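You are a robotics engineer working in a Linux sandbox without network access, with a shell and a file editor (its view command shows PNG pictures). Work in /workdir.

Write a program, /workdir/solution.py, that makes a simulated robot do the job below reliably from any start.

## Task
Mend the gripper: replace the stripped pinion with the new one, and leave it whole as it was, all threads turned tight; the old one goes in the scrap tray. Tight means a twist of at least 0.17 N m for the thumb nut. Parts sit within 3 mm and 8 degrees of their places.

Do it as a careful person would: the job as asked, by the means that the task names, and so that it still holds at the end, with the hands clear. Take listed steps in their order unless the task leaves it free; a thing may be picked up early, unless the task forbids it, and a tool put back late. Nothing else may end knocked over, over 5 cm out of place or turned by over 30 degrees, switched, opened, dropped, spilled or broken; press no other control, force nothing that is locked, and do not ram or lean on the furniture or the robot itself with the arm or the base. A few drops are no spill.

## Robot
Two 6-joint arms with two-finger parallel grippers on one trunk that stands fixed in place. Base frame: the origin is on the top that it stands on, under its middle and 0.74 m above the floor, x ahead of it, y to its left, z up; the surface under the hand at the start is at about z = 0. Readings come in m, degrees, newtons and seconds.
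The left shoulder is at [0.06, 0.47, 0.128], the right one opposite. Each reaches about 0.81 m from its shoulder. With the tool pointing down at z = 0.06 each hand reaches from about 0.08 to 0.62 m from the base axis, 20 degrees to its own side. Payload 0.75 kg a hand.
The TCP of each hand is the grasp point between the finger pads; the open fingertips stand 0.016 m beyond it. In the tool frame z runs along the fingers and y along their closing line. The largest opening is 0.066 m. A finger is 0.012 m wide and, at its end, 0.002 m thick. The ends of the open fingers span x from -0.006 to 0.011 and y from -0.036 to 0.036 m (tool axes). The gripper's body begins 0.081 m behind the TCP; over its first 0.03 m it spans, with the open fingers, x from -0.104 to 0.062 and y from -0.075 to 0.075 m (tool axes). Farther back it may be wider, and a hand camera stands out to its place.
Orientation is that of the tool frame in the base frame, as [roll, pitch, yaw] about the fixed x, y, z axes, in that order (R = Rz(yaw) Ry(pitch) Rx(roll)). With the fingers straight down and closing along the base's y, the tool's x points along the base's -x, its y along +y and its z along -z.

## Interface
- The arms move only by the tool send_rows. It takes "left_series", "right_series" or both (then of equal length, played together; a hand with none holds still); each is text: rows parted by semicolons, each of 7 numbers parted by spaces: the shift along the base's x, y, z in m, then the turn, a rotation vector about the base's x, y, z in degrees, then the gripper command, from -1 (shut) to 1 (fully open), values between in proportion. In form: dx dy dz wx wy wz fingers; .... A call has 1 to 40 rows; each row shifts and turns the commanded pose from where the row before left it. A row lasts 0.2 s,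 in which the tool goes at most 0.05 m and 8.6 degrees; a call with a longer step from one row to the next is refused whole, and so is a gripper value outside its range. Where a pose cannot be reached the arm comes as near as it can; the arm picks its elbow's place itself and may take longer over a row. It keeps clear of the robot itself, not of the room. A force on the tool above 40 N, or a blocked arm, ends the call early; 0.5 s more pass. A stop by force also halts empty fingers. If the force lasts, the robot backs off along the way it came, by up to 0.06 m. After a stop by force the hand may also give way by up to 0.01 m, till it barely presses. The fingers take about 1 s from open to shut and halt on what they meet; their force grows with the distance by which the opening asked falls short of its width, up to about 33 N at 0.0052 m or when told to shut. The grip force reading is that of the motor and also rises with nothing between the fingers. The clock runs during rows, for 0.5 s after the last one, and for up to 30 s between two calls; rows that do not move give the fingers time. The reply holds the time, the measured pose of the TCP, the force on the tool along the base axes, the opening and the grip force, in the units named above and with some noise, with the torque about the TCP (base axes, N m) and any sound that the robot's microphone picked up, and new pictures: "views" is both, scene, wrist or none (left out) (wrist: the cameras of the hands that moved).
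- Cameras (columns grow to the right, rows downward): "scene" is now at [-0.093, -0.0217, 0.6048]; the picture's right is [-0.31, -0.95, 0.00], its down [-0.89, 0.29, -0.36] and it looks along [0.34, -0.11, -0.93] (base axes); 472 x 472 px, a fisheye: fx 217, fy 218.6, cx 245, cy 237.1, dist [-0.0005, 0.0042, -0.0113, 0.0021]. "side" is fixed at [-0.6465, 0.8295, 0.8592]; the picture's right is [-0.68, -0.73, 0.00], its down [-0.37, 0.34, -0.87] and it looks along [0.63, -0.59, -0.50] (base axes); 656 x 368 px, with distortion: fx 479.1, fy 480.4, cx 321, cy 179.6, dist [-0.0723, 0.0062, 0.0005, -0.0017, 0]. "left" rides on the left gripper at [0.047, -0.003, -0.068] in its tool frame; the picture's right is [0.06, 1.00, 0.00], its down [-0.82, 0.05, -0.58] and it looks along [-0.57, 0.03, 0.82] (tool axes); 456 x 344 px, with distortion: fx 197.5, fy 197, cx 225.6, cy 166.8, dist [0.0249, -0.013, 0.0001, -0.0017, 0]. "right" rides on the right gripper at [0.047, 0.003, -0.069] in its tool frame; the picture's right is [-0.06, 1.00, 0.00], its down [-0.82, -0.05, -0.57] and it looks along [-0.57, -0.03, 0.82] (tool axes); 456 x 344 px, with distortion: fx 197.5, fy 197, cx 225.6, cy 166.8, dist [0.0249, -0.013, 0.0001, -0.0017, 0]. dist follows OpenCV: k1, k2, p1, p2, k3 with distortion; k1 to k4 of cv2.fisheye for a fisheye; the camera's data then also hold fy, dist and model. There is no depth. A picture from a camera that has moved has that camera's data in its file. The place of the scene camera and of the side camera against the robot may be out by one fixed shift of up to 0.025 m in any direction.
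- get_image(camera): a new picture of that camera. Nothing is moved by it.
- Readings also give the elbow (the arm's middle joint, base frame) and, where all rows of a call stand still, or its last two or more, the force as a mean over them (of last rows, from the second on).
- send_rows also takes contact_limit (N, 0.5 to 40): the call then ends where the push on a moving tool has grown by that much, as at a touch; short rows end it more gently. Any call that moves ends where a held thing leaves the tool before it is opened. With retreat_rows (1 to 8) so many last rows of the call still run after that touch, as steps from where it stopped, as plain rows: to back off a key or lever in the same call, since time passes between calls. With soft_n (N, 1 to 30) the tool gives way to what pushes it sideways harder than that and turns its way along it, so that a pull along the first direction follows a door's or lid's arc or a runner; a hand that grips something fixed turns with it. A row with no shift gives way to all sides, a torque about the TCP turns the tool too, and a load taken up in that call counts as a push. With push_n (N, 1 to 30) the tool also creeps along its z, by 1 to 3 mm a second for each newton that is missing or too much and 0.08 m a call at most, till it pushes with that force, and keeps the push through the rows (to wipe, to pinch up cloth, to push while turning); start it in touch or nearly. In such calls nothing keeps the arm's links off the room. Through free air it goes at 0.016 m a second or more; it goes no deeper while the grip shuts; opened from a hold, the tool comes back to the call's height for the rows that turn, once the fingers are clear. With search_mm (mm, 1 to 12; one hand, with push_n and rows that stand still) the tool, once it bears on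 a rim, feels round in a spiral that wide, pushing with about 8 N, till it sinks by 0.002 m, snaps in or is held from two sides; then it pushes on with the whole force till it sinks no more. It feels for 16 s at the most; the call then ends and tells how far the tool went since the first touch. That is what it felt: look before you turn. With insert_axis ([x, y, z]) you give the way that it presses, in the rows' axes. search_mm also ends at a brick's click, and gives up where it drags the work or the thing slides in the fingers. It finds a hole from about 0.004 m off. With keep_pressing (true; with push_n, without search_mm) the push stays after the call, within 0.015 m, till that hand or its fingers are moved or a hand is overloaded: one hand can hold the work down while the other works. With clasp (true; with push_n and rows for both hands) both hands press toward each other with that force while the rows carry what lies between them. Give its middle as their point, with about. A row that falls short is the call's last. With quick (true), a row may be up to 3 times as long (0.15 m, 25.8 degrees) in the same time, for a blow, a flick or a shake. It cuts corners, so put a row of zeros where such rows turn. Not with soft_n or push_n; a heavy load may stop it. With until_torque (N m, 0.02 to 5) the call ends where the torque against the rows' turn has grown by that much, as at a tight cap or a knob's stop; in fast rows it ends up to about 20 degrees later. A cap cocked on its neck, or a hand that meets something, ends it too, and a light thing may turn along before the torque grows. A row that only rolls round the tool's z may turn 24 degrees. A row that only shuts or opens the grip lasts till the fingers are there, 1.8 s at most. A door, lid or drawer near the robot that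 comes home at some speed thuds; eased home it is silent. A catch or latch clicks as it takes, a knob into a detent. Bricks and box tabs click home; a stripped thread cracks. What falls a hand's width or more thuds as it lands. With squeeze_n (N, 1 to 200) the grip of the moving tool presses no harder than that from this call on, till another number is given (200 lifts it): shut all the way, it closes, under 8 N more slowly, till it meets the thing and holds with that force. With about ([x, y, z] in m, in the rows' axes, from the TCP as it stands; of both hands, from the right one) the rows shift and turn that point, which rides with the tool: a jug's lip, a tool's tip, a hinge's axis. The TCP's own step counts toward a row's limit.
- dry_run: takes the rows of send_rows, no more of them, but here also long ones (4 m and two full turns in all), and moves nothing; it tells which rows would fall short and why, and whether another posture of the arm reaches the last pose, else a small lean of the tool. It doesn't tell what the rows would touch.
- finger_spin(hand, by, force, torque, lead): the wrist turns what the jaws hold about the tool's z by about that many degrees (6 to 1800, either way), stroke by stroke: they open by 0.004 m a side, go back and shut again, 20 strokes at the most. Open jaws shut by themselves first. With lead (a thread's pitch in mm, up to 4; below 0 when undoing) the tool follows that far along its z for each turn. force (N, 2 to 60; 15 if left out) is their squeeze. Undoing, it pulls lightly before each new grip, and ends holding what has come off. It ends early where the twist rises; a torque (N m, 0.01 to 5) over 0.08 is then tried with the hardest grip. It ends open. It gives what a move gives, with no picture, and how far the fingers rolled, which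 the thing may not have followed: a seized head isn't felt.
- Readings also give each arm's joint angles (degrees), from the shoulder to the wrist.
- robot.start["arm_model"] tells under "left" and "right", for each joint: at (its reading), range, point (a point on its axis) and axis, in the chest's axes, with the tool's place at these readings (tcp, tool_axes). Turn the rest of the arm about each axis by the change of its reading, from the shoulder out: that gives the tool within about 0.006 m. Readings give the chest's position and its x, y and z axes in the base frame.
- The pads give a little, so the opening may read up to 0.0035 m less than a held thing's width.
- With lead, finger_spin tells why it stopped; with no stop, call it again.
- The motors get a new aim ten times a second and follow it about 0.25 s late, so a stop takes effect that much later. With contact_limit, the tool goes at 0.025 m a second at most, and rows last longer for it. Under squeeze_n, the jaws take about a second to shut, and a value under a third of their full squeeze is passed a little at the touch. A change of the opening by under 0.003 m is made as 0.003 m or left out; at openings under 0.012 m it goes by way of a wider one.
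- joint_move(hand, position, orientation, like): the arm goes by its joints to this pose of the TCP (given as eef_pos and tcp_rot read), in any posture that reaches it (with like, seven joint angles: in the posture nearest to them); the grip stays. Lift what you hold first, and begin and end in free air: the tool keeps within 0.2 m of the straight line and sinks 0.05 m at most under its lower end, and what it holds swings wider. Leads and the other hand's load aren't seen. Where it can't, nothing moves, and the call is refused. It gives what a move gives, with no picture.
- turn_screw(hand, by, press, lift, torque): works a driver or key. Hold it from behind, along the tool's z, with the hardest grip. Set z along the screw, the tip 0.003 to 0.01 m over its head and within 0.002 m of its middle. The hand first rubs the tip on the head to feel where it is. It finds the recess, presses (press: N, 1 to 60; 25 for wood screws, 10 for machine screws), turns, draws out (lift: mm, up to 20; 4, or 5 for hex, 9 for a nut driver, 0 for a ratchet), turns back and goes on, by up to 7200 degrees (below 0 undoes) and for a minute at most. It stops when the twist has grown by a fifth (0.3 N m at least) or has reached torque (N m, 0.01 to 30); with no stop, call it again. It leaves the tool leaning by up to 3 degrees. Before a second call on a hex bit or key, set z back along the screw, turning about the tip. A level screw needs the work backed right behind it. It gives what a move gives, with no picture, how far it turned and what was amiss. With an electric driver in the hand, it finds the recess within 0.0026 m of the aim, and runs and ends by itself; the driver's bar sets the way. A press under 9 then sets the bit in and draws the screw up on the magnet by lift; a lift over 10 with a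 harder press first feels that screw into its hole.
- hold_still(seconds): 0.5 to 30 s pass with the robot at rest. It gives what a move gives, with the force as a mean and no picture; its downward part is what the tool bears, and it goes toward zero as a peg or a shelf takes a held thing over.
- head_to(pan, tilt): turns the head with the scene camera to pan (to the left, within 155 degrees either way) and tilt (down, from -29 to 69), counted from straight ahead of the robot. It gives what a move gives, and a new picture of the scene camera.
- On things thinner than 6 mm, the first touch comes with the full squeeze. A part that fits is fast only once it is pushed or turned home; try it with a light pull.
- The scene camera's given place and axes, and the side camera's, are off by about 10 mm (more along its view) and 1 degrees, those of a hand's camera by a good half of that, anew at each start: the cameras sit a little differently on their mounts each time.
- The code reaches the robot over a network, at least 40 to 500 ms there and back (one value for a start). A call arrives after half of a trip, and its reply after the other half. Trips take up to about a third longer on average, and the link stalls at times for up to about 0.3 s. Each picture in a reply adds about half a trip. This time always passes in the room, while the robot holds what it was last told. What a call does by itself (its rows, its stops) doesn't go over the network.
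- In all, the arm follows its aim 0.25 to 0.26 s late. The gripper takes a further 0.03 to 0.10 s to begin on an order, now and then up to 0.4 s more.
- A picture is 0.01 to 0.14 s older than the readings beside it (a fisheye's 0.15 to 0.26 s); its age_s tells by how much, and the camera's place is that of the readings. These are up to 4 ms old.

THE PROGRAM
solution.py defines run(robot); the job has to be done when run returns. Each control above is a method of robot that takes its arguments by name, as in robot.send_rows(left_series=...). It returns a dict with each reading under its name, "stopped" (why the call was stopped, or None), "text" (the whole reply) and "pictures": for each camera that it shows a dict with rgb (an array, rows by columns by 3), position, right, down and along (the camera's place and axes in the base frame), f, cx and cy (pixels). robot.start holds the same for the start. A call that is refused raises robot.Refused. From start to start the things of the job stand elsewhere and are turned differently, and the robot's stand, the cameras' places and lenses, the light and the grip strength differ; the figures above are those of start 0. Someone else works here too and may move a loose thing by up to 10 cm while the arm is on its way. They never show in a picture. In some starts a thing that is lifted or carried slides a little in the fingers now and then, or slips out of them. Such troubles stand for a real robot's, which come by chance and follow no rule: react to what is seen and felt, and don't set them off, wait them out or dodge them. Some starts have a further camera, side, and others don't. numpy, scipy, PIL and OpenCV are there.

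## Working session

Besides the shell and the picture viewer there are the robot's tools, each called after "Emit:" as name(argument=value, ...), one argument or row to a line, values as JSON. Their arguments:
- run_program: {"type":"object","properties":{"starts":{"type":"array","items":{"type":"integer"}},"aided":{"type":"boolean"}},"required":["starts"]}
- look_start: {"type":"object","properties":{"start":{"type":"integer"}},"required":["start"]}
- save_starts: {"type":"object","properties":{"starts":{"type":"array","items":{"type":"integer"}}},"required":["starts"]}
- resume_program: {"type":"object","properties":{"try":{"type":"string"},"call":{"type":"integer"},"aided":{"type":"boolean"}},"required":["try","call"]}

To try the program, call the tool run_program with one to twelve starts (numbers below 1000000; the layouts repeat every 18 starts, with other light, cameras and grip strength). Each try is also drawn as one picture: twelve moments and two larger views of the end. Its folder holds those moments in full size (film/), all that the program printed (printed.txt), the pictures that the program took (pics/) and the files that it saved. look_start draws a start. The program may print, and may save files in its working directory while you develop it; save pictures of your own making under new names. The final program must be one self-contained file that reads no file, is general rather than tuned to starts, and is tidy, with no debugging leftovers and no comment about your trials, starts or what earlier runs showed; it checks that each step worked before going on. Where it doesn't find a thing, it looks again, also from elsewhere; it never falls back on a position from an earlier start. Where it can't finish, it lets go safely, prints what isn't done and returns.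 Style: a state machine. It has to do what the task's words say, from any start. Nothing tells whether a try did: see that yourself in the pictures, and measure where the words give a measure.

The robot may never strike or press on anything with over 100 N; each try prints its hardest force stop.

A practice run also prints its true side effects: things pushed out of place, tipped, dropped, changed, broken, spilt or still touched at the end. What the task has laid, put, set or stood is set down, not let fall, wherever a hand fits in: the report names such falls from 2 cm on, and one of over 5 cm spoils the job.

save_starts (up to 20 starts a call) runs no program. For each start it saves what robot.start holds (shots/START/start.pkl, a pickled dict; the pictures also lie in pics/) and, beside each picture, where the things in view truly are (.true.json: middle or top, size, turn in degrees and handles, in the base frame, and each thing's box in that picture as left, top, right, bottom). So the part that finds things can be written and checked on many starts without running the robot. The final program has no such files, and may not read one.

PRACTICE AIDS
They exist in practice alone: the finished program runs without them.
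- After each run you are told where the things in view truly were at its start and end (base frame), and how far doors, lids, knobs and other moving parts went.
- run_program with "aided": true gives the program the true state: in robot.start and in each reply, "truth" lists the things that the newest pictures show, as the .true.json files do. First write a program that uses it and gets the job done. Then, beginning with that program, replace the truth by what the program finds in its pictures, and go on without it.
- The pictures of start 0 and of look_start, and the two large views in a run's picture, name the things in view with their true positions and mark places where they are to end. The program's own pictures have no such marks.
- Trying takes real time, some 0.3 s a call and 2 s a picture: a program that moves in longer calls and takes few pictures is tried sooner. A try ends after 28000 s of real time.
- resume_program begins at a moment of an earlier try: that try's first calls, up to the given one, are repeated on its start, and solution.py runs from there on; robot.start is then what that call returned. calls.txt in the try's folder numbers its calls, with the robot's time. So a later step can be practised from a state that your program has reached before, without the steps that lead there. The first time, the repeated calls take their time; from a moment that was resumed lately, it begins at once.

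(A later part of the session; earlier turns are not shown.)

```bash
cd /workdir; grep -v look runs/013_start7/log.txt | cut -c1-200; grep "^    t" runs/012_start7/log.txt | tail -14 | cut -c1-150; python3 -c "
import pickle
" ; ls runs/013_start7/pics | tail -3; python3 dev/mont.py 013 4 1.0 $(ls runs/013_start7/pics/*right.png | sed 's/.*\///;s/_.*//' | tail -22 | sed -n '1p;4p;5p;7p;9p;14p;18p;22p')
```

```text
    t 33.7 r p [105.2  27.8 137. ] r [ -0.5   0.8 -70.3] gap 23.8 gf 33.2 F [-2.0, -7.2, 2.0] T [0.32, -0.05, 0.0] q5 154.7 
    t 36.0 r p [104.4  29.4 134.9] r [  0.1   0.1 -70.3] gap 33.7 gf 0.0 F [0.9, 8.5, 3.2] T [-0.34, 0.04, -0.03] q5 154.7 
    t 37.0 r p [104.3  29.  131.5] r [ -0.3  -0.  -70.3] gap 33.7 gf 0.0 F [-0.1, -1.2, 3.4] T [0.09, 0.05, 0.02] q5 154.7 
    t 42.9 r p [105.9  27.5 129.8] r [ -0.7   0.8 109.6] gap 33.7 gf 0.1 F [-0.7, -15.0, -0.3] T [-0.21, 0.06, -0.05] q5 -25.3 
    t 44.7 r p [105.   27.7 129.7] r [ -0.4   0.8 109.6] gap 23.7 gf 33.0 F [-1.9, -4.4, 5.9] T [0.05, -0.24, 0.01] q5 -25.3 
    t 46.8 r p [104.7  27.6 129.7] r [ -0.5   0.8 102.4] gap 23.7 gf 32.4 F [0.8, 3.6, 8.9] T [-0.37, 0.16, 0.1] q5 -18.1 
    t 49.3 r p [104.4  27.6 129.7] r [-0.6  0.8 94.6] gap 23.7 gf 33.0 F [-0.1, -11.1, 3.2] T [0.28, -0.06, 0.17] q5 -10.2 
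    t 51.8 r p [104.1  27.6 129.7] r [-0.5  0.8 86.9] gap 23.7 gf 33.3 F [-1.0, -9.4, 4.0] T [0.13, 0.01, 0.3] q5 -2.6 
    t 54.3 r p [103.8  27.6 129.5] r [-0.5  0.8 79.6] gap 23.7 gf 33.0 F [0.5, 4.9, 8.2] T [-0.35, -0.11, 0.38] q5 4.8 
    t 56.7 r p [103.2  27.5 129.5] r [-0.5  0.8 70.7] gap 23.4 gf 33.2 F [0.8, 5.1, 9.8] T [-0.47, 0.0, 0.15] q5 13.7 
    t 59.3 r p [102.5  26.8 129.6] r [-0.7  0.9 63.7] gap 23.2 gf 33.4 F [-2.2, -8.6, 3.1] T [0.06, -0.3, 0.41] q5 20.7 
    t 61.8 r p [101.2  26.1 129.7] r [-0.9  1.  55.2] gap 22.5 gf 33.3 F [0.5, 9.5, 14.0] T [-0.6, 0.15, 0.35] q5 29.4 
    t 64.3 r p [100.   25.3 129.8] r [-1.2  1.  47.7] gap 22.1 gf 32.7 F [-2.5, -14.4, 4.0] T [0.08, 0.08, 0.36] q5 37.0 
    t 66.7 r p [ 99.1  26.  129.8] r [-1.   0.9 38.7] gap 22.1 gf 33.2 F [-3.4, -10.5, 5.0] T [-0.08, 0.08, 0.16] q5 46.1 
    t 69.2 r p [ 98.6  26.7 129.4] r [-0.9  0.8 30.8] gap 22.1 gf 33.4 F [-2.3, 2.5, 10.4] T [-0.52, 0.07, 0.14] q5 54.0 
    t 71.7 r p [ 98.1  27.2 129.6] r [-0.8  0.7 23. ] gap 22.0 gf 32.9 F [-4.0, -12.8, 2.9] T [0.4, 0.04, 0.19] q5 61.8 
    t 74.2 r p [ 97.6  28.3 129.5] r [-0.6  0.7 15.3] gap 22.0 gf 32.9 F [-2.8, 2.6, 6.5] T [-0.54, -0.03, 0.24] q5 69.6 
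    t 76.7 r p [ 97.4  29.  129.7] r [-0.3  0.7  7.5] gap 22.0 gf 33.6 F [-2.4, 0.6, 5.7] T [-0.07, 0.0, 0.28] q5 77.3 
    t 79.2 r p [ 95.7  29.9 129.7] r [-0.2  0.9 -0.6] gap 20.9 gf 33.1 F [-3.7, -3.5, 2.3] T [0.35, -0.04, 0.2] q5 85.5 
    t 81.7 r p [ 94.5  31.4 129.6] r [ 0.1  0.9 -8.7] gap 19.3 gf 33.2 F [-6.3, -10.1, 0.5] T [0.53, 0.07, 0.14] q5 93.8 
    t 84.1 r p [ 93.7  32.6 129.3] r [  0.4   0.8 -16. ] gap 18.9 gf 33.3 F [-3.3, 11.2, 3.3] T [-0.53, 0.12, 0.33] q5 101.2 
    t 86.6 r p [ 93.6  34.3 129.3] r [  0.7   1.  -23.6] gap 18.8 gf 33.0 F [-4.1, 15.1, 2.4] T [-0.68, -0.11, 0.5] q5 108.9 
    t 89.1 r p [ 92.9  36.8 129.7] r [  1.1   1.1 -31.8] gap 17.4 gf 33.0 F [-4.2, 6.4, -0.1] T [0.16, 0.09, 0.41] q5 117.1 
    t 91.6 r p [ 92.9  39.1 129.7] r [  1.6   1.3 -39.6] gap 15.3 gf 32.9 F [-3.8, 8.2, -1.0] T [0.29, 0.1, 0.35] q5 124.9 
    t 94.1 r p [ 93.2  41.4 130. ] r [  1.9   1.6 -47.2] gap 13.9 gf 33.5 F [-4.2, 13.0, -1.8] T [0.14, 0.03, 0.5] q5 132.5 
    t 95.8 r p [ 91.3  46.  131.2] r [  2.9   2.5 -53.7] gap 0.0 gf 26.1 F [-0.3, 8.8, 3.0] T [0.3, 0.0, -0.06] q5 139.2 stopped in row 4 (right hand): the force on the tool passed its limit at 47 N (
      TEXT stops so far: 1, the hardest at 47 N
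    t 98.3 r p [ 91.6  46.7 131.6] r [  3.2   2.4 -61.3] gap 0.0 gf 25.8 F [-1.7, -11.3, -7.9] T [0.44, 0.15, 0.05] q5 147.0 
      TEXT stops so far: 1, the hardest at 47 N
    t 94.4 r p [104.4  29.5 134.9] r [ -0.2   0.4 -68.3] gap 23.8 gf 32.8 F [-0.6, -3.3, 5.8] T [0.05, -0.02, 0.14] q5 152.5 
    t 95.7 r p [104.4  29.5 134.9] r [ -0.1   0.1 -69.6] gap 23.8 gf 32.6 F [-2.0, -15.7, 0.2] T [0.34, -0.01, 0.1] q5 153.9 
    t 97.0 r p [104.4  29.6 134.9] r [ -0.1   0.1 -71.2] gap 23.8 gf 33.3 F [-1.7, -16.0, 0.6] T [0.39, -0.03, 0.05] q5 155.4 
    t 98.3 r p [104.4  29.5 134.8] r [ -0.    0.2 -72.7] gap 23.8 gf 33.0 F [1.0, 14.3, 14.5] T [-0.5, 0.03, 0.1] q5 157.0 
    t 99.7 r p [104.4  29.5 134.8] r [ -0.    0.3 -74.3] gap 23.8 gf 33.0 F [0.0, -1.6, 6.5] T [-0.01, 0.01, 0.15] q5 158.6 
    t 101.0 r p [104.3  29.5 134.8] r [ -0.    0.3 -75.7] gap 23.8 gf 32.8 F [0.1, -2.6, 6.6] T [0.03, -0.03, 0.14] q5 159.9 
    t 102.4 r p [104.3  29.5 134.8] r [ -0.    0.2 -77.1] gap 23.8 gf 32.8 F [0.6, -1.4, 6.7] T [-0.01, 0.05, 0.16] q5 161.4 
    t 103.7 r p [104.3  29.5 134.8] r [ -0.    0.2 -78.6] gap 23.8 gf 33.5 F [0.4, -1.4, 7.5] T [-0.02, 0.04, 0.16] q5 162.9 
    t 105.1 r p [104.3  29.5 134.8] r [ -0.    0.2 -80. ] gap 23.8 gf 32.5 F [-0.6, -6.0, 3.4] T [0.29, 0.04, 0.13] q5 164.3 
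    t 106.4 r p [104.3  29.5 134.8] r [ -0.1   0.2 -81.4] gap 23.8 gf 33.3 F [-2.0, -18.9, -0.4] T [0.48, -0.03, 0.18] q5 165.7 
    t 107.7 r p [104.3  29.5 134.8] r [ -0.    0.2 -82.6] gap 23.8 gf 33.0 F [-1.7, -18.7, 0.1] T [0.46, -0.13, 0.19] q5 166.9 
    t 109.1 r p [104.3  29.5 134.8] r [ -0.1   0.1 -84.3] gap 23.8 gf 32.8 F [-2.0, -19.6, 0.7] T [0.47, -0.12, 0.19] q5 168.6 
    t 110.4 r p [104.3  29.5 134.8] r [ -0.2   0.1 -85.5] gap 23.8 gf 32.9 F [-3.0, -18.3, -0.3] T [0.41, 0.0, 0.19] q5 169.8 
    t 111.7 r p [104.2  29.6 134.8] r [ -0.1   0.1 -87.1] gap 23.8 gf 33.2 F [0.5, 4.9, 10.4] T [-0.43, 0.06, 0.28] q5 171.4 
082_right.png
085_right.json
085_right.png
```

View /tmp/m.png

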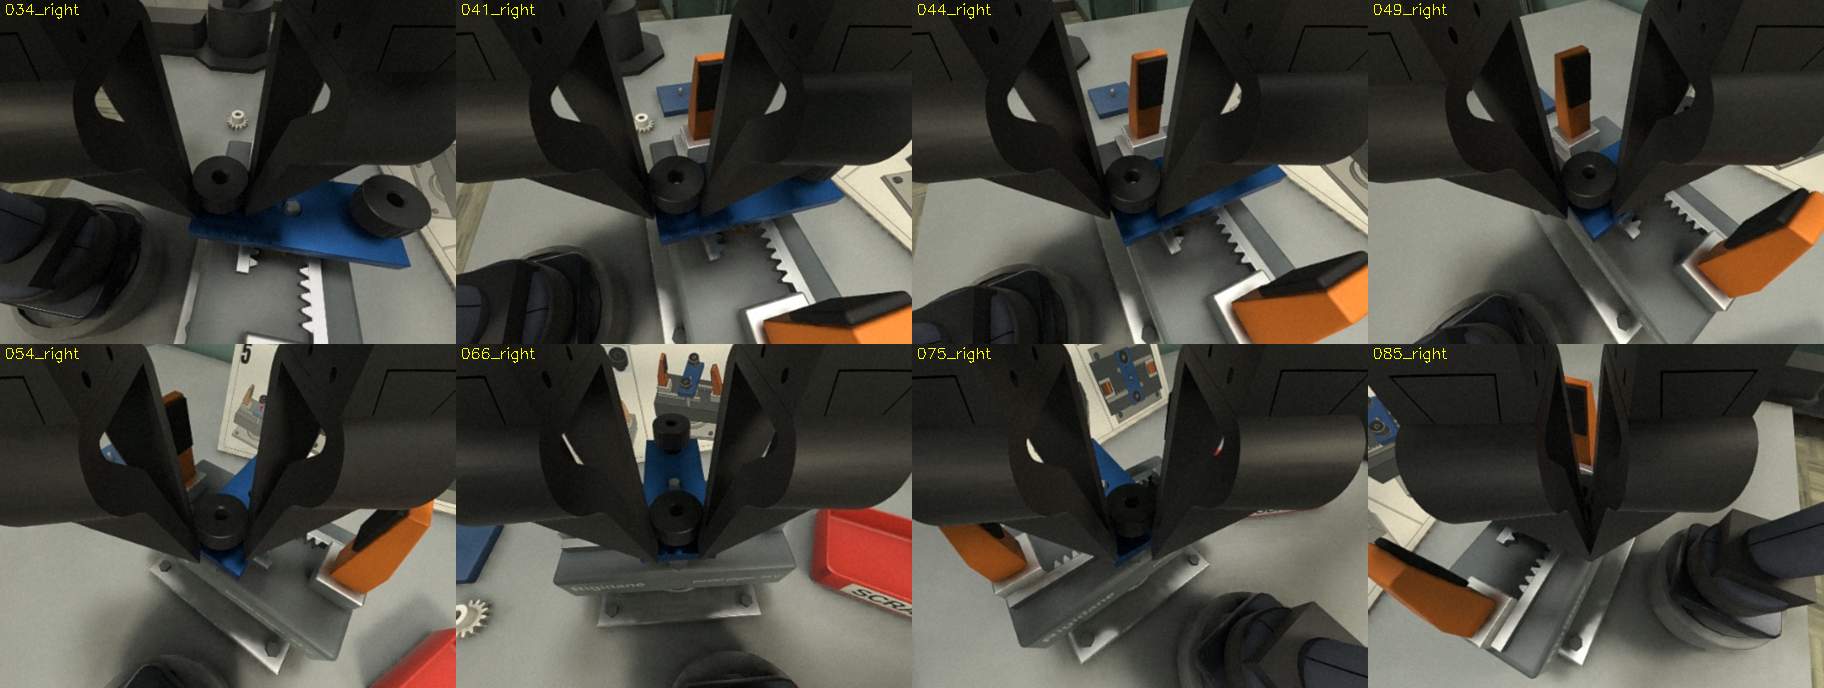

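```bash
cd /workdir && ls -la . src dev && wc -l src/* dev/* && cat src/10_vision.py
```

```text
.:
total 68
drwxr-xr-x  9 agent agent  4096 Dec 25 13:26 .
drwxr-xr-x 22 root  root   4096 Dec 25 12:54 ..
drwxr-xr-x  2 agent agent  4096 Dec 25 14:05 __pycache__
drwxr-xr-x  2 agent agent  4096 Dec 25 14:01 dev
drwxr-xr-x  2 agent agent  4096 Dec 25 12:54 pics
drwxr-xr-x 19 agent agent  4096 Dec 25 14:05 runs
drwxr-xr-x 20 agent agent  4096 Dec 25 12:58 shots
-rw-r--r--  1 agent agent 30231 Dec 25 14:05 solution.py
drwxr-xr-x  2 agent agent  4096 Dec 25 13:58 src
drwxr-xr-x  3 agent agent  4096 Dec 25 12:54 start0

dev:
total 84
drwxr-xr-x 2 agent agent  4096 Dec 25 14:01 .
drwxr-xr-x 9 agent agent  4096 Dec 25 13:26 ..
-rw-r--r-- 1 agent agent  1981 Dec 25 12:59 base0.py
-rwxr-xr-x 1 agent agent   172 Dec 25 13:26 build.sh
-rw-r--r-- 1 agent agent  3348 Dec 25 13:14 bundle.py
-rw-r--r-- 1 agent agent  2121 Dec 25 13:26 exp1.py
-rw-r--r-- 1 agent agent  2832 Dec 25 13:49 exp2.py
-rw-r--r-- 1 agent agent   666 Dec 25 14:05 exp3.py
-rw-r--r-- 1 agent agent  1384 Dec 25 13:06 kin0.py
-rw-r--r-- 1 agent agent  1536 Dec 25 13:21 lay.py
-rw-r--r-- 1 agent agent   732 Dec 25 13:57 lib.py
-rw-r--r-- 1 agent agent  1888 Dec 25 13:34 log.py
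-rw-r--r-- 1 agent agent  1230 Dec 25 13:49 lv.py
-rw-r--r-- 1 agent agent  3306 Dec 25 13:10 models0.py
-rw-r--r-- 1 agent agent  1227 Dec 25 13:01 mont.py
-rw-r--r-- 1 agent agent  6236 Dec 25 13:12 mounts.pkl
-rw-r--r-- 1 agent agent   681 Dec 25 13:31 track.py
-rw-r--r-- 1 agent agent 11477 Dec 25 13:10 vis.py

src:
total 44
drwxr-xr-x 2 agent agent  4096 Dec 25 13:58 .
drwxr-xr-x 9 agent agent  4096 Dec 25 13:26 ..
-rw-r--r-- 1 agent agent 12388 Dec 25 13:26 10_vision.py
-rw-r--r-- 1 agent agent  4261 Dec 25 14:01 20_models.py
-rw-r--r-- 1 agent agent 10347 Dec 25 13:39 30_hand.py
  263 src/10_vision.py
  112 src/20_models.py
  209 src/30_hand.py
   43 dev/base0.py
    3 dev/build.sh
   59 dev/bundle.py
   42 dev/exp1.py
   57 dev/exp2.py
   12 dev/exp3.py
   31 dev/kin0.py
   23 dev/lay.py
   13 dev/lib.py
   37 dev/log.py
   21 dev/lv.py
   64 dev/models0.py
   26 dev/mont.py
   13 dev/mounts.pkl
   13 dev/track.py
  247 dev/vis.py
 1288 total
import cv2
import numpy as np
from scipy.spatial import ConvexHull
from scipy.spatial.transform import Rotation

X, Y, Z = np.eye(3)


# ---------------------------------------------------------------- geometry

def rot(vector):
    return Rotation.from_rotvec(vector, degrees=True).as_matrix()


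def turn_of(matrix):
    return Rotation.from_matrix(matrix[:3, :3]).as_rotvec(degrees=True)


def pose(place=(0, 0, 0), axes=None):
    matrix = np.eye(4)
    matrix[:3, 3] = place
    if axes is not None:
        matrix[:3, :3] = axes
    return matrix


def inv(matrix):
    return pose(-matrix[:3, :3].T @ matrix[:3, 3], matrix[:3, :3].T)


def apply(matrix, points):
    return np.asarray(points, float) @ matrix[:3, :3].T + matrix[:3, 3]


def unit(vectors):
    return vectors / np.maximum(np.linalg.norm(vectors, axis=-1, keepdims=True), 1e-9)


def circle(x, y, z, radius, count, phase=0.0):
    angles = np.radians(phase) + np.arange(count) * 2 * np.pi / count
    return np.c_[x + radius * np.cos(angles), y + radius * np.sin(angles), np.full(count, z)]


def rectangle(x0, x1, y0, y1, z):
    return np.array([(x0, y0, z), (x1, y0, z), (x1, y1, z), (x0, y1, z)], float)


class Shape:
    """Edge samples, to be matched in pictures, and convex solids, which hide things."""

    def __init__(self, step=1.3):
        self.step = step
        self.rows = np.zeros((0, 8))      # point, tangent, radius of a round flank, weight
        self.solids = []

    def line(self, a, b, radius=0.0, weight=1.0):
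        a, b = np.array(a, float), np.array(b, float)
        count = max(1, int(np.linalg.norm(b - a) / self.step))
        points = a + np.outer((np.arange(count) + 0.5) / count, b - a)
        rest = np.tile([*unit(b - a), radius, weight], (count, 1))
        self.rows = np.vstack([self.rows, np.c_[points, rest]])

    def loop(self, corners, weight=1.0):
        for a, b in zip(corners, np.roll(corners, -1, axis=0)):
            self.line(a, b, weight=weight)

    def ring(self, x, y, z, radius, weight=1.0):
        points = circle(x, y, z, radius, max(12, int(2 * np.pi * radius / self.step)))
        tangents = unit(np.cross(Z, points - (x, y, z)))
        self.rows = np.vstack([self.rows, np.c_[points, tangents, np.tile([0, weight], (len(points), 1))]])

    def rod(self, a, b, radius, weight=1.0):
        self.line(a, b, radius, weight)
        self.line(a, b, -radius, weight)

    def solid(self, *point_sets):
        planes = ConvexHull(np.vstack(point_sets)).equations
        self.solids.append(planes[np.unique(planes.round(4), axis=0, return_index=True)[1]])

    def prism(self, lower, upper, weight=1.0):
        self.solid(lower, upper)
        self.loop(lower, weight)
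        self.loop(upper, weight)
        for a, b in zip(lower, upper):
            self.line(a, b, weight=weight)

    def box(self, x0, x1, y0, y1, z0, z1, weight=1.0):
        self.prism(rectangle(x0, x1, y0, y1, z0), rectangle(x0, x1, y0, y1, z1), weight)

    def cylinder(self, x, y, z0, z1, radius, weight=1.0):
        self.solid(circle(x, y, z0, radius, 18), circle(x, y, z1, radius, 18))
        self.ring(x, y, z0, radius, weight)
        self.ring(x, y, z1, radius, weight)
        self.rod((x, y, z0), (x, y, z1), radius, weight)

    def add(self, other, where=np.eye(4)):
        rows = other.rows.copy()
        rows[:, :3] = apply(where, rows[:, :3])
        rows[:, 3:6] = rows[:, 3:6] @ where[:3, :3].T
        self.rows = np.vstack([self.rows, rows])
        self.solids += [planes @ inv(where) for planes in other.solids]
        return self

    def contour(self, in_camera):
        """The edge samples and their tangents in the camera's frame."""
        points = apply(in_camera, self.rows[:, :3])
        tangents = self.rows[:, 3:6] @ in_camera[:3, :3].T
        radius = self.rows[:, 6:7]
        across = points - tangents * np.sum(points * tangents, axis=1, keepdims=True)
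        sine = np.minimum(abs(radius) / np.maximum(np.linalg.norm(across, axis=1, keepdims=True), 1e-6), 1)
        side = unit(np.cross(tangents, points))
        return points + radius * np.sqrt(1 - sine ** 2) * side - abs(radius) * sine * unit(across), tangents

    def hides(self, in_camera, points, margin):
        """Which points of the camera's frame lie behind the solids, grown by margin."""
        if not self.solids or not len(points):
            return np.zeros(len(points), bool)
        planes = np.vstack(self.solids) @ inv(in_camera)
        starts = np.cumsum([0] + [len(s) for s in self.solids[:-1]])
        slope = (points @ planes[:, :3].T).astype(np.float32)
        slope[slope == 0] = 1e-9
        cut = (margin - planes[:, 3]).astype(np.float32) / slope
        enter = np.maximum.reduceat(np.where(slope < 0, cut, 0), starts, axis=1)
        leave = np.minimum.reduceat(np.where(slope > 0, cut, 1), starts, axis=1)
        return (enter < leave).any(axis=1)


# ---------------------------------------------------------------- pictures

class View:
    """One picture with its lens."""

    def __init__(self, picture):
        self.rgb = np.ascontiguousarray(picture["rgb"])
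        self.size = np.array(self.rgb.shape[1::-1])
        self.focal = np.array([picture["f"], picture.get("fy", picture["f"])])
        self.centre = np.array([picture["cx"], picture["cy"]])
        self.dist = np.array(picture.get("dist", np.zeros(5)), float)
        self.fisheye = picture.get("model") == "fisheye"
        self.given = pose(1000 * np.array(picture["position"]), Rotation.from_matrix(
            np.array([picture["right"], picture["down"], picture["along"]]).T).as_matrix())
        self.smooth = cv2.GaussianBlur(self.rgb.astype(np.float32), (0, 0), 0.7)

    def project(self, points):
        points = np.atleast_2d(points)
        flat = points[:, :2] / np.maximum(points[:, 2:], 1e-3)
        square = np.sum(flat ** 2, axis=1, keepdims=True)
        if self.fisheye:
            angle = np.arctan(np.sqrt(square))
            bent = angle * (1 + sum(k * angle ** (2 * i + 2) for i, k in enumerate(self.dist)))
            return self.centre + self.focal * unit(flat) * bent
        k1, k2, p1, p2, k3 = self.dist
        square = np.minimum(square, 3.0)
        x, y = flat[:, :1], flat[:, 1:]
        skew = np.c_[2 * p1 * x * y + p2 * (square + 2 * x * x), p1 * (square + 2 * y * y) + 2 * p2 * x * y]
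        return self.centre + self.focal * (flat * (1 + square * (k1 + square * (k2 + square * k3))) + skew)

    def rays(self, pixels):
        pixels = np.array(pixels, float).reshape(-1, 1, 2)
        lens = np.array([[self.focal[0], 0, self.centre[0]], [0, self.focal[1], self.centre[1]], [0, 0, 1]])
        undistort = cv2.fisheye.undistortPoints if self.fisheye else cv2.undistortPoints
        flat = undistort(pixels, lens, self.dist).reshape(-1, 2)
        return unit(np.c_[flat, np.ones(len(flat))])

    def inside(self, pixels, border=3):
        return np.all((pixels >= border) & (pixels < self.size - border), axis=-1)

    def colours(self, pixels):
        pixels = np.atleast_2d(pixels).astype(np.float32)
        grid = pixels if pixels.ndim == 3 else pixels[:, None]
        found = cv2.remap(self.smooth, grid, None, cv2.INTER_LINEAR, borderMode=cv2.BORDER_REPLICATE)
        return found.reshape(*pixels.shape[:-1], 3)

    def edges(self, pixels, normals, reach):
        """Along each normal: the offset and the clarity (0 to 1) of every edge within reach."""
        offsets = np.arange(-reach - 1.5, reach + 1.6, 0.5)
        line = pixels[:, None] + offsets[None, :, None] * normals[:, None]
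        along = (normals[:, ::-1] * (1, -1))[:, None]
        profile = sum(self.colours(line + k * along) for k in (-1, 0, 1)) / 3
        slope = np.linalg.norm(profile[:, 2:] - profile[:, :-2], axis=2)
        twist = np.linalg.norm(self.colours(line + along) - self.colours(line - along), axis=2)[:, 2:-2] / 2
        left, middle, right = slope[:, :-2], slope[:, 1:-1], slope[:, 2:]
        peak = (middle > left) & (middle >= right)
        shift = 0.25 * (left - right) / np.minimum(left - 2 * middle + right, -1e-6)
        floor = 4.0 + 0.05 * profile[:, 2:-2].mean(axis=2)
        clarity = middle ** 2 / (middle ** 2 + floor ** 2 + 4 * twist ** 2)
        return offsets[2:-2] + np.clip(shift, -0.5, 0.5), np.where(peak, clarity, 0) ** 2


def outline(view, shape, in_camera, keep=slice(None)):
    """The shape's edge samples: in the camera's frame, as pixels, and their normals in the picture."""
    points, tangents = (part[keep] for part in shape.contour(in_camera))
    pixels = view.project(points)
    along = unit(view.project(points + 0.05 * tangents) - pixels)
    return points, pixels, along[:, ::-1] * (1, -1)


def visible(view, shape, in_camera, screens):
    points, tangents = shape.contour(in_camera)
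    keep = np.flatnonzero((points[:, 2] > 15) & view.inside(view.project(points)) & (shape.rows[:, 7] > 0)
                          & (abs(np.sum(unit(points) * tangents, axis=1)) < 0.985))
    for screen, where, margin in [*screens, (shape, in_camera, -0.15)]:
        keep = keep[~screen.hides(where, points[keep], margin)]
    return keep


class Fit:
    def __init__(self, in_camera, support=0.0, count=0, spread=np.full(6, 99.0)):
        self.pose = in_camera     # the shape in the camera's frame
        self.support = support    # the share of its visible edges that the picture confirms
        self.count = count        # how many edge samples are confirmed
        self.spread = spread      # standard error of the turn and of the shift


def fit_shape(view, shape, guess, frame, sigma, screens=(), reaches=(5, 3, 2, 1.5, 1.5), start=None):
    """Move the shape from its guess till its edges lie on those of the picture.

    sigma says how far the guess may be out: three turns about, and three shifts along, the axes of frame.
    """
    weights = 1 / np.array(sigma, float) ** 2
    now = guess if start is None else start
    result = Fit(now)
    for reach in reaches:
        keep = visible(view, shape, now, screens)
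        if len(keep) < 8:
            return Fit(now)
        points, pixels, normals = outline(view, shape, now, keep)
        offsets, clarity = view.edges(pixels, normals, reach)
        local = apply(inv(frame), points)
        moves = [np.radians(np.cross(axis, local)) for axis in (X, Y, Z)] + [X, Y, Z]
        jacobian = np.stack([np.sum((view.project(points + 0.01 * move @ frame[:3, :3].T) - pixels) * normals, axis=1)
                             for move in moves], axis=1) / 0.01
        gone = inv(frame) @ now @ inv(guess) @ frame
        gone = np.r_[turn_of(gone), gone[:3, 3]]
        step = np.zeros(6)
        rows = np.arange(len(keep))
        for width in reach * np.array([0.6, 0.45, 0.35, 0.3]):
            misses = offsets - (jacobian @ step)[:, None]
            scores = clarity / (1 + (misses / width) ** 2) ** 2
            best = scores.argmax(axis=1)
            trust = scores[rows, best] * shape.rows[keep, 7] / max(width, 0.6) ** 2
            normal = jacobian.T @ (jacobian * trust[:, None]) + np.diag(weights)
            step = step + np.linalg.solve(normal, jacobian.T @ (trust * misses[rows, best]) - weights * (gone + step))
        now = frame @ pose(step[3:], rot(step[:3])) @ inv(frame) @ now
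        good = (abs(misses[rows, best]) < 0.8) & (clarity[rows, best] > 0.15)
        result = Fit(now, good.mean(), int(good.sum()), np.sqrt(np.diag(np.linalg.inv(normal))))
    return result


def slide_shape(view, shape, guess, screens, reach):
    """The guess, shifted across the picture by up to reach pixels to where most of its edges are found."""
    keep = visible(view, shape, guess, screens)
    if len(keep) < 8:
        return guess
    keep = keep[::1 + len(keep) // 500]
    points, pixels, normals = outline(view, shape, guess, keep)
    offsets, clarity = view.edges(pixels, normals, round(reach * 1.45))
    clarity = cv2.GaussianBlur(clarity.astype(np.float32), (0, 0), 2.5, sigmaY=0.01)
    steps = np.arange(-reach, reach + 1.0)
    shifts = np.stack(np.meshgrid(steps, steps), axis=-1).reshape(-1, 2)
    columns = np.round(2 * (shifts @ normals.T) + (clarity.shape[1] - 1) / 2).astype(int)
    best = shifts[clarity[np.arange(len(keep)), np.clip(columns, 0, clarity.shape[1] - 1)].sum(axis=1).argmax()]
    return pose((*(best * np.median(points[:, 2]) / view.focal), 0)) @ guess
```

```bash
cd /workdir && cat src/20_models.py && cat src/30_hand.py
```

```text
# ---------------------------------------------------------------- the things (mm; origin under the middle, z up)

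STUD_X = 36.0           # the studs stand on either side of the shaft
DECK = 74.0             # top of the housing
SHAFT_TOP, STUD_TOP, JAW_TOP = 117.0, 126.0, 151.5
TEETH = 14
TIP = 16.0              # fingertips beyond the TCP
PAD_X = 2.5             # middle of the finger pads, along the tool's x


def pin_shape(radius, tip_radius, bottom, top):
    shape = Shape()
    shape.solid(circle(0, 0, bottom, radius, 12), circle(0, 0, top - 2, radius, 12), circle(0, 0, top, tip_radius, 12))
    shape.rod(bottom * Z, (top - 2) * Z, radius)
    shape.ring(0, 0, top, tip_radius)
    return shape


def fixture_shape():
    half = Shape()
    half.box(-15.7, 15.7, 54.4, 81.0, DECK, 89.6)
    jaw = [(60.3, 89.6), (80.9, 89.6), (80.9, 102.1), (67.1, JAW_TOP), (60.3, JAW_TOP)]
    half.prism(*[np.array([(x, y, z) for y, z in jaw]) for x in (-9.7, 9.7)])
    half.box(-8.9, 8.9, 57.4, 60.3, 120.2, JAW_TOP)
    half.solid(*[rectangle(-23.8, -16.5, -27.8, 79.8, z) for z in (DECK, 81.9)])
    for z in (DECK, 81.9):
        half.line((-23.8, -27.8, z), (-23.8, 79.8, z))
    for y in (-27.8, 79.8):
        half.line((-23.8, y, 81.9), (-16.5, y, 81.9))
    for y in np.pi + 2 * np.pi * np.arange(-4, 8):
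        for side in (-1, 1):
            half.line((-12.0, y + side * 0.7, 81.9), (-16.5, y + side * 2.4, 81.9))
    half.prism(circle(STUD_X, 0, DECK, 6.95, 6), circle(STUD_X, 0, 106, 6.95, 6))
    half.add(pin_shape(3.0, 2.0, 106, STUD_TOP), pose(STUD_X * X))
    shape = Shape(1.9)
    core = [rectangle(-42.6, 42.6, -81.5, 81.5, z) for z in (41, DECK - 3)]
    bulge = unit(np.array([way for way in np.ndindex(3, 3, 3) if way != (1, 1, 1)]) - 1.0)
    shape.solid(*[corner + 3 * bulge for corner in np.vstack(core)])
    for lower, upper in zip(*core):
        shape.rod(lower, upper, 3)
    for corners in core:
        for a, b in zip(corners, np.roll(corners, 1, axis=0)):
            shape.rod(a, b, 3)
    shape.box(-63.5, 63.5, -73.6, 73.6, 0, 7.7)
    return shape.add(half).add(half, pose(axes=rot(180 * Z))).add(pin_shape(4.0, 2.6, DECK, SHAFT_TOP))


def plate_shape():
    shape = Shape()
    shape.box(-49, 49, -19.9, 19.9, 0, 8)
    for x, radius in ((-STUD_X, 3.8), (0, 4.9), (STUD_X, 3.8)):
        shape.ring(x, 0, 8, radius)
    return shape


def nut_shape():
    shape = Shape(0.9)
    shape.cylinder(0, 0, 0, 9.4, 6.55)
    shape.cylinder(0, 0, 9.4, 20, 12.5)
    shape.ring(0, 0, 20, 3.35)
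    return shape


def bush_shape():
    shape = Shape(0.9)
    shape.cylinder(0, 0, 0, 11.4, 10.0)
    shape.ring(0, 0, 11.4, 4.4)
    return shape


def pinion_shape():
    """A tooth points along x."""
    tooth, lower = Shape(0.9), np.array([(11.5, -1.85, 0), (16, -0.8, 0), (16, 0.8, 0), (11.5, 1.85, 0)])
    upper = lower + 8 * Z
    tooth.solid(lower, upper)
    for k in range(3):
        tooth.line(upper[k], upper[k + 1])
        tooth.line(lower[k], lower[k + 1], weight=0.4)
    for k in (1, 2):
        tooth.line(lower[k], upper[k], weight=0.6)
    shape = Shape(0.9)
    shape.solid(circle(0, 0, 0, 11.5, TEETH), circle(0, 0, 8, 11.5, TEETH))
    shape.cylinder(0, 0, 8, 20, 8.95)
    shape.ring(0, 0, 20, 4.25)
    for k in range(TEETH):
        shape.add(tooth, pose(axes=rot(k * 360 / TEETH * Z)))
    return shape


def fingers_shape(gap):
    """The robot's own fingers in the tool's frame."""
    shape = Shape(0.9)
    for side in (1, -1):
        finger = Shape(0.9)
        finger.line((-1.4, 0.2, TIP), (-22.5, 5.85, -45))
        finger.line((-1.4, 0.2, TIP), (8.6, 0.2, TIP), weight=3)
        finger.line((8.6, 1.75, TIP), (16.0, 17, -20))
        shape.add(finger, pose((0, side * gap / 2, 0), np.diag([1.0, side, 1.0])))
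    return shape


def fingers_bulk(gap):
    shape = Shape()
    blade = [(-1.3, 0, TIP), (8.7, 0, TIP), (-1.3, 2, TIP), (8.7, 2, TIP),
             (-26, 6, -55), (23, 6, -45), (23, 28, -45), (-26, 28, -55)]
    root = [(x, y, z) for x, z in ((-19, -40), (18, -30), (28, -45), (28, -65), (-19, -65)) for y in (4, 40)]
    for side in (1, -1):
        for points in (blade, root):
            shape.solid((np.array(points) + (0, gap / 2, 0)) * (1, side, 1))
    return shape


# ---------------------------------------------------------------- one arm

DOWN = rot(180 * Y)                                     # fingers down, closing along y, camera on the near side
JOINTS = [0, 1, 3, 4, 5, 6]                             # the third joint in the readings doesn't turn
PLAY = np.array([0.13, 1.1, 0.3, 0.2, 0.2, 0.2])        # degrees by which each joint trails its aim
RUN_UP = np.array([0.35, -0.8, -0.7, 0.9, 0.9, 0.8])    # back-off that frees every joint and lifts the tool
WRIST_BACK = 200.0                                      # from the TCP to the wrist
WRIST_REACH = 597.0                                     # from the shoulder to the wrist, elbow still bent


class Trouble(Exception):
    """A step didn't work out."""


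def between(a, b, share):
    return pose(a[:3, 3] + share * (b[:3, 3] - a[:3, 3]), rot(share * turn_of(b @ inv(a))) @ a[:3, :3])


def difference(a, b):
    """Shift and turn from pose a to pose b."""
    return np.r_[b[:3, 3] - a[:3, 3], turn_of(b @ inv(a))]


def shifted(matrix, shift):
    return pose(matrix[:3, 3] + shift, matrix[:3, :3])


class Hand:
    """An arm with its gripper and camera. Poses are true ones: the readings, corrected by what the camera saw."""

    def __init__(self, robot, side):
        self.robot, self.side = robot, side
        model, chest = robot.start["arm_model"][side], np.array(robot.start["chest position"])
        self.home = np.array(model["at"])[JOINTS]
        self.limits = np.array([*np.array(model["range"])[JOINTS[:5]], (-720, 720)])
        self.pivots = 1000 * (np.array(model["point"])[JOINTS] + chest)
        self.axes = unit(np.array(model["axis"])[JOINTS])
        self.home_pose = pose(1000 * (model["tcp"] + chest),
                              Rotation.from_matrix(np.array(model["tool_axes"]).T).as_matrix())
        self.shoulder = self.pivots[1]
        self.roll_sense = np.sign(self.axes[5] @ self.home_pose[:3, 2])
        self.error = np.eye(4)      # shift and turn from the reading to the true pose
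        self.lead = np.zeros(6)     # how far each joint's aim lies ahead of the joint
        self.grip = 1.0
        self.take(robot.start)
        self.aim = self.reading     # the pose that the arm was last told
        self.mount = inv(self.reading) @ View(self.picture()).given

    def take(self, reply):
        self.reply = reply
        self.stopped = reply["stopped"]
        self.gap = 1000 * reply[self.side + "_finger_gap"]
        self.reading = pose(1000 * np.array(reply[self.side + "_eef_pos"]),
                            Rotation.from_euler("xyz", reply[self.side + "_tcp_rot"], degrees=True).as_matrix())
        self.joints = self.solve(self.reading, np.array(reply[self.side + "_joint angles"])[JOINTS])

    @property
    def tool(self):
        return pose(self.reading[:3, 3] + self.error[:3, 3], self.error[:3, :3] @ self.reading[:3, :3])

    @property
    def camera(self):
        return self.tool @ self.mount

    def as_read(self, target):
        return pose(target[:3, 3] - self.error[:3, 3], self.error[:3, :3].T @ target[:3, :3])

    def correct(self, true_tool):
        change = difference(self.reading, true_tool)
        self.error = pose(change[:3], rot(change[3:]))

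    def forward(self, joints):
        """The tool's pose at these joint angles, and its Jacobian."""
        chain, axes, pivots = np.eye(4), [], []
        for turn, axis, pivot in zip(rot(self.axes * (joints - self.home)[:, None]), self.axes, self.pivots):
            axes.append(chain[:3, :3] @ axis)
            pivots.append(apply(chain, pivot))
            chain = chain @ pose(pivot - turn @ pivot, turn)
        tool, axes = chain @ self.home_pose, np.array(axes)
        return tool, np.vstack([np.radians(np.cross(axes, tool[:3, 3] - pivots)).T, axes.T])

    def solve(self, target, joints):
        for _ in range(12):
            tool, jacobian = self.forward(joints)
            miss = difference(tool, target)
            if abs(miss).max() < 0.01:
                break
            step = np.linalg.solve(jacobian.T @ jacobian + 1e-4 * np.eye(6), jacobian.T @ miss)
            joints = np.clip(joints + step / max(1.0, abs(step).max() / 15), *self.limits.T)
        return joints

    def stretch(self, target):
        """By how much the wrist would lie beyond the arm's reach."""
        return np.linalg.norm(apply(self.as_read(target), -WRIST_BACK * Z) - self.shoulder) - WRIST_REACH

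    def leaned(self, target):
        """The pose, leaning back towards the shoulder as far as the reach demands."""
        axis = unit(np.cross(target[:3, 3] - self.shoulder, Z))
        for angle in range(0, 46, 2):
            leaning = pose(target[:3, 3], rot(angle * axis) @ target[:3, :3])
            if self.stretch(leaning) < 0:
                break
        return leaning

    def sync(self):
        """In free air: set the arm's aim to where the arm is."""
        reply, self.aim, self.lead = self.reply, self.reading, np.zeros(6)
        self.take(self.robot.joint_move(hand=self.side, position=reply[self.side + "_eef_pos"],
                                        orientation=reply[self.side + "_tcp_rot"],
                                        like=reply[self.side + "_joint angles"]))

    def send(self, steps, **options):
        """Rows of shifts (mm) and turns."""
        text = "; ".join(" ".join(f"{v:.6f}" for v in (*(step[:3] / 1000), *step[3:], self.grip)) for step in steps)
        self.take(self.robot.send_rows(**{self.side + "_series": text}, **options))
        for step in steps:
            self.aim = pose(self.aim[:3, 3] + step[:3], rot(step[3:]) @ self.aim[:3, :3])
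        if self.stopped or "out of reach" in self.reply["text"]:
            self.aim, self.lead = self.reading, np.zeros(6)

    def follow(self, path, relax=True, **options):
        """Go through these joint angles with the aims leading by the joints' play; relaxing stops the creep."""
        steps, joints, aim = [], self.joints, self.aim
        bias = self.solve(aim, joints) - joints - self.lead
        for index, then in enumerate([*path, path[-1], path[-1], path[-1]]):
            self.lead = np.clip(self.lead + 10 * (then - joints), -PLAY, PLAY)
            if relax and index == len(path) + 2:
                self.lead = 0.2 * self.lead
            joints, before, aim = then, aim, self.forward(then + self.lead + bias)[0]
            step = difference(before, aim)
            count = 1 + int(max(np.linalg.norm(step[:3]) / 48, np.linalg.norm(step[3:]) / 8.4))
            steps += [step / count] * count
        for batch in np.array_split(steps, 1 + (len(steps) - 1) // 40):
            self.send(batch, **options)
            if self.stopped:
                break

    def move(self, target, pace=22.0, **options):
        """Go straight to the pose, by pace mm a row; the wrist rolls the way that its range allows."""
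        begin = self.tool
        twist = np.degrees(np.arctan2(*(inv(begin) @ target)[1::-1, 0]))
        untwisted = target @ pose(axes=rot(-twist * Z))
        roll = self.solve(self.as_read(self.leaned(untwisted)), self.joints)[5] + self.roll_sense * twist
        twist -= self.roll_sense * 360 * np.round(roll / 360)
        change = difference(begin, untwisted)
        count = 2 + int(max(np.linalg.norm(change[:3]) / pace, np.hypot(np.linalg.norm(change[3:]), twist) / 6))
        path, joints = [], self.joints
        for share in np.arange(1, count + 1) / count:
            on_way = between(begin, untwisted, share) @ pose(axes=rot(share * twist * Z))
            joints = self.solve(self.as_read(self.leaned(on_way)), joints)
            path.append(joints)
        self.follow(path, **options)

    def settle(self, target, within=0.7, point=TIP * Z, tries=8):
        """Bring a point of the tool exactly to its place, by short run-ups from the same side."""
        for attempt in range(tries):
            miss = apply(target, point) - apply(self.tool, point)
            askew = np.linalg.norm(turn_of(target @ inv(self.tool)))
            slack = 1 + 0.1 * attempt
            if np.hypot(*miss[:2]) < within * slack and abs(miss[2]) < 2 * within * slack and askew < 1.2 * slack:
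                return
            goal = self.solve(self.as_read(between(self.tool, target, 1.0 if attempt < 2 else 0.65)), self.joints)
            sway = self.forward(goal)[1][:3]
            back = RUN_UP * (1, 1, 1, -np.sign(sway[:, 0] @ sway[:, 3]), 1, 1)
            self.follow([goal + share * back for share in (1, 1, 0.8, 0.6, 0.4, 0.2, 0)])

    def roll(self, angle, pace=8.0, **options):
        """Turn the wrist alone, anticlockwise as seen from above."""
        goal = self.joints.copy()
        goal[5] -= angle * self.roll_sense
        count = 1 + int(abs(angle) / pace)
        self.follow(np.linspace(self.joints, goal, count + 1)[1:], **options)

    def open_to(self, gap):
        self.grip = float(np.clip(gap / 33 - 1, -1, 1))
        self.send([np.zeros(6)] * 3)

    def shut(self):
        self.grip = -1.0
        self.send([np.zeros(6)] * 4)

    def picture(self):
        return self.robot.get_image(camera=self.side)["pictures"][self.side]

    def look(self):
        return View(self.picture())

    def screens(self):
        return [(fingers_bulk(self.gap), inv(self.mount), 1.0)]

    def find_mount(self, view):
        """Learn from a picture of the open fingers where the camera sits; tells whether they were seen."""
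        fingers = fingers_shape(self.gap)
        keep = np.flatnonzero(view.inside(view.project(fingers.contour(inv(self.mount))[0]), 10))[::2]

        def contrast(shift):
            _, pixels, normals = outline(view, fingers, inv(shifted(self.mount, shift)), keep)
            step = np.linalg.norm(view.colours(pixels + 1.8 * normals) - view.colours(pixels - 1.8 * normals), axis=1)
            return np.mean(np.minimum(step, 50) * view.inside(pixels))

        best = max(((x, y, z) for x in np.arange(-12, 15, 1.5) for y in np.arange(-12, 13, 1.5)
                    for z in np.arange(-14, 15, 2.0)), key=contrast)
        fit = fit_shape(view, fingers, inv(self.mount), np.eye(4), (0.4, 0.4, 0.4, 6, 6, 6),
                        start=inv(shifted(self.mount, best)))
        if fit.support > 0.75:
            self.mount = inv(fit.pose)
        return fit.support > 0.75
```

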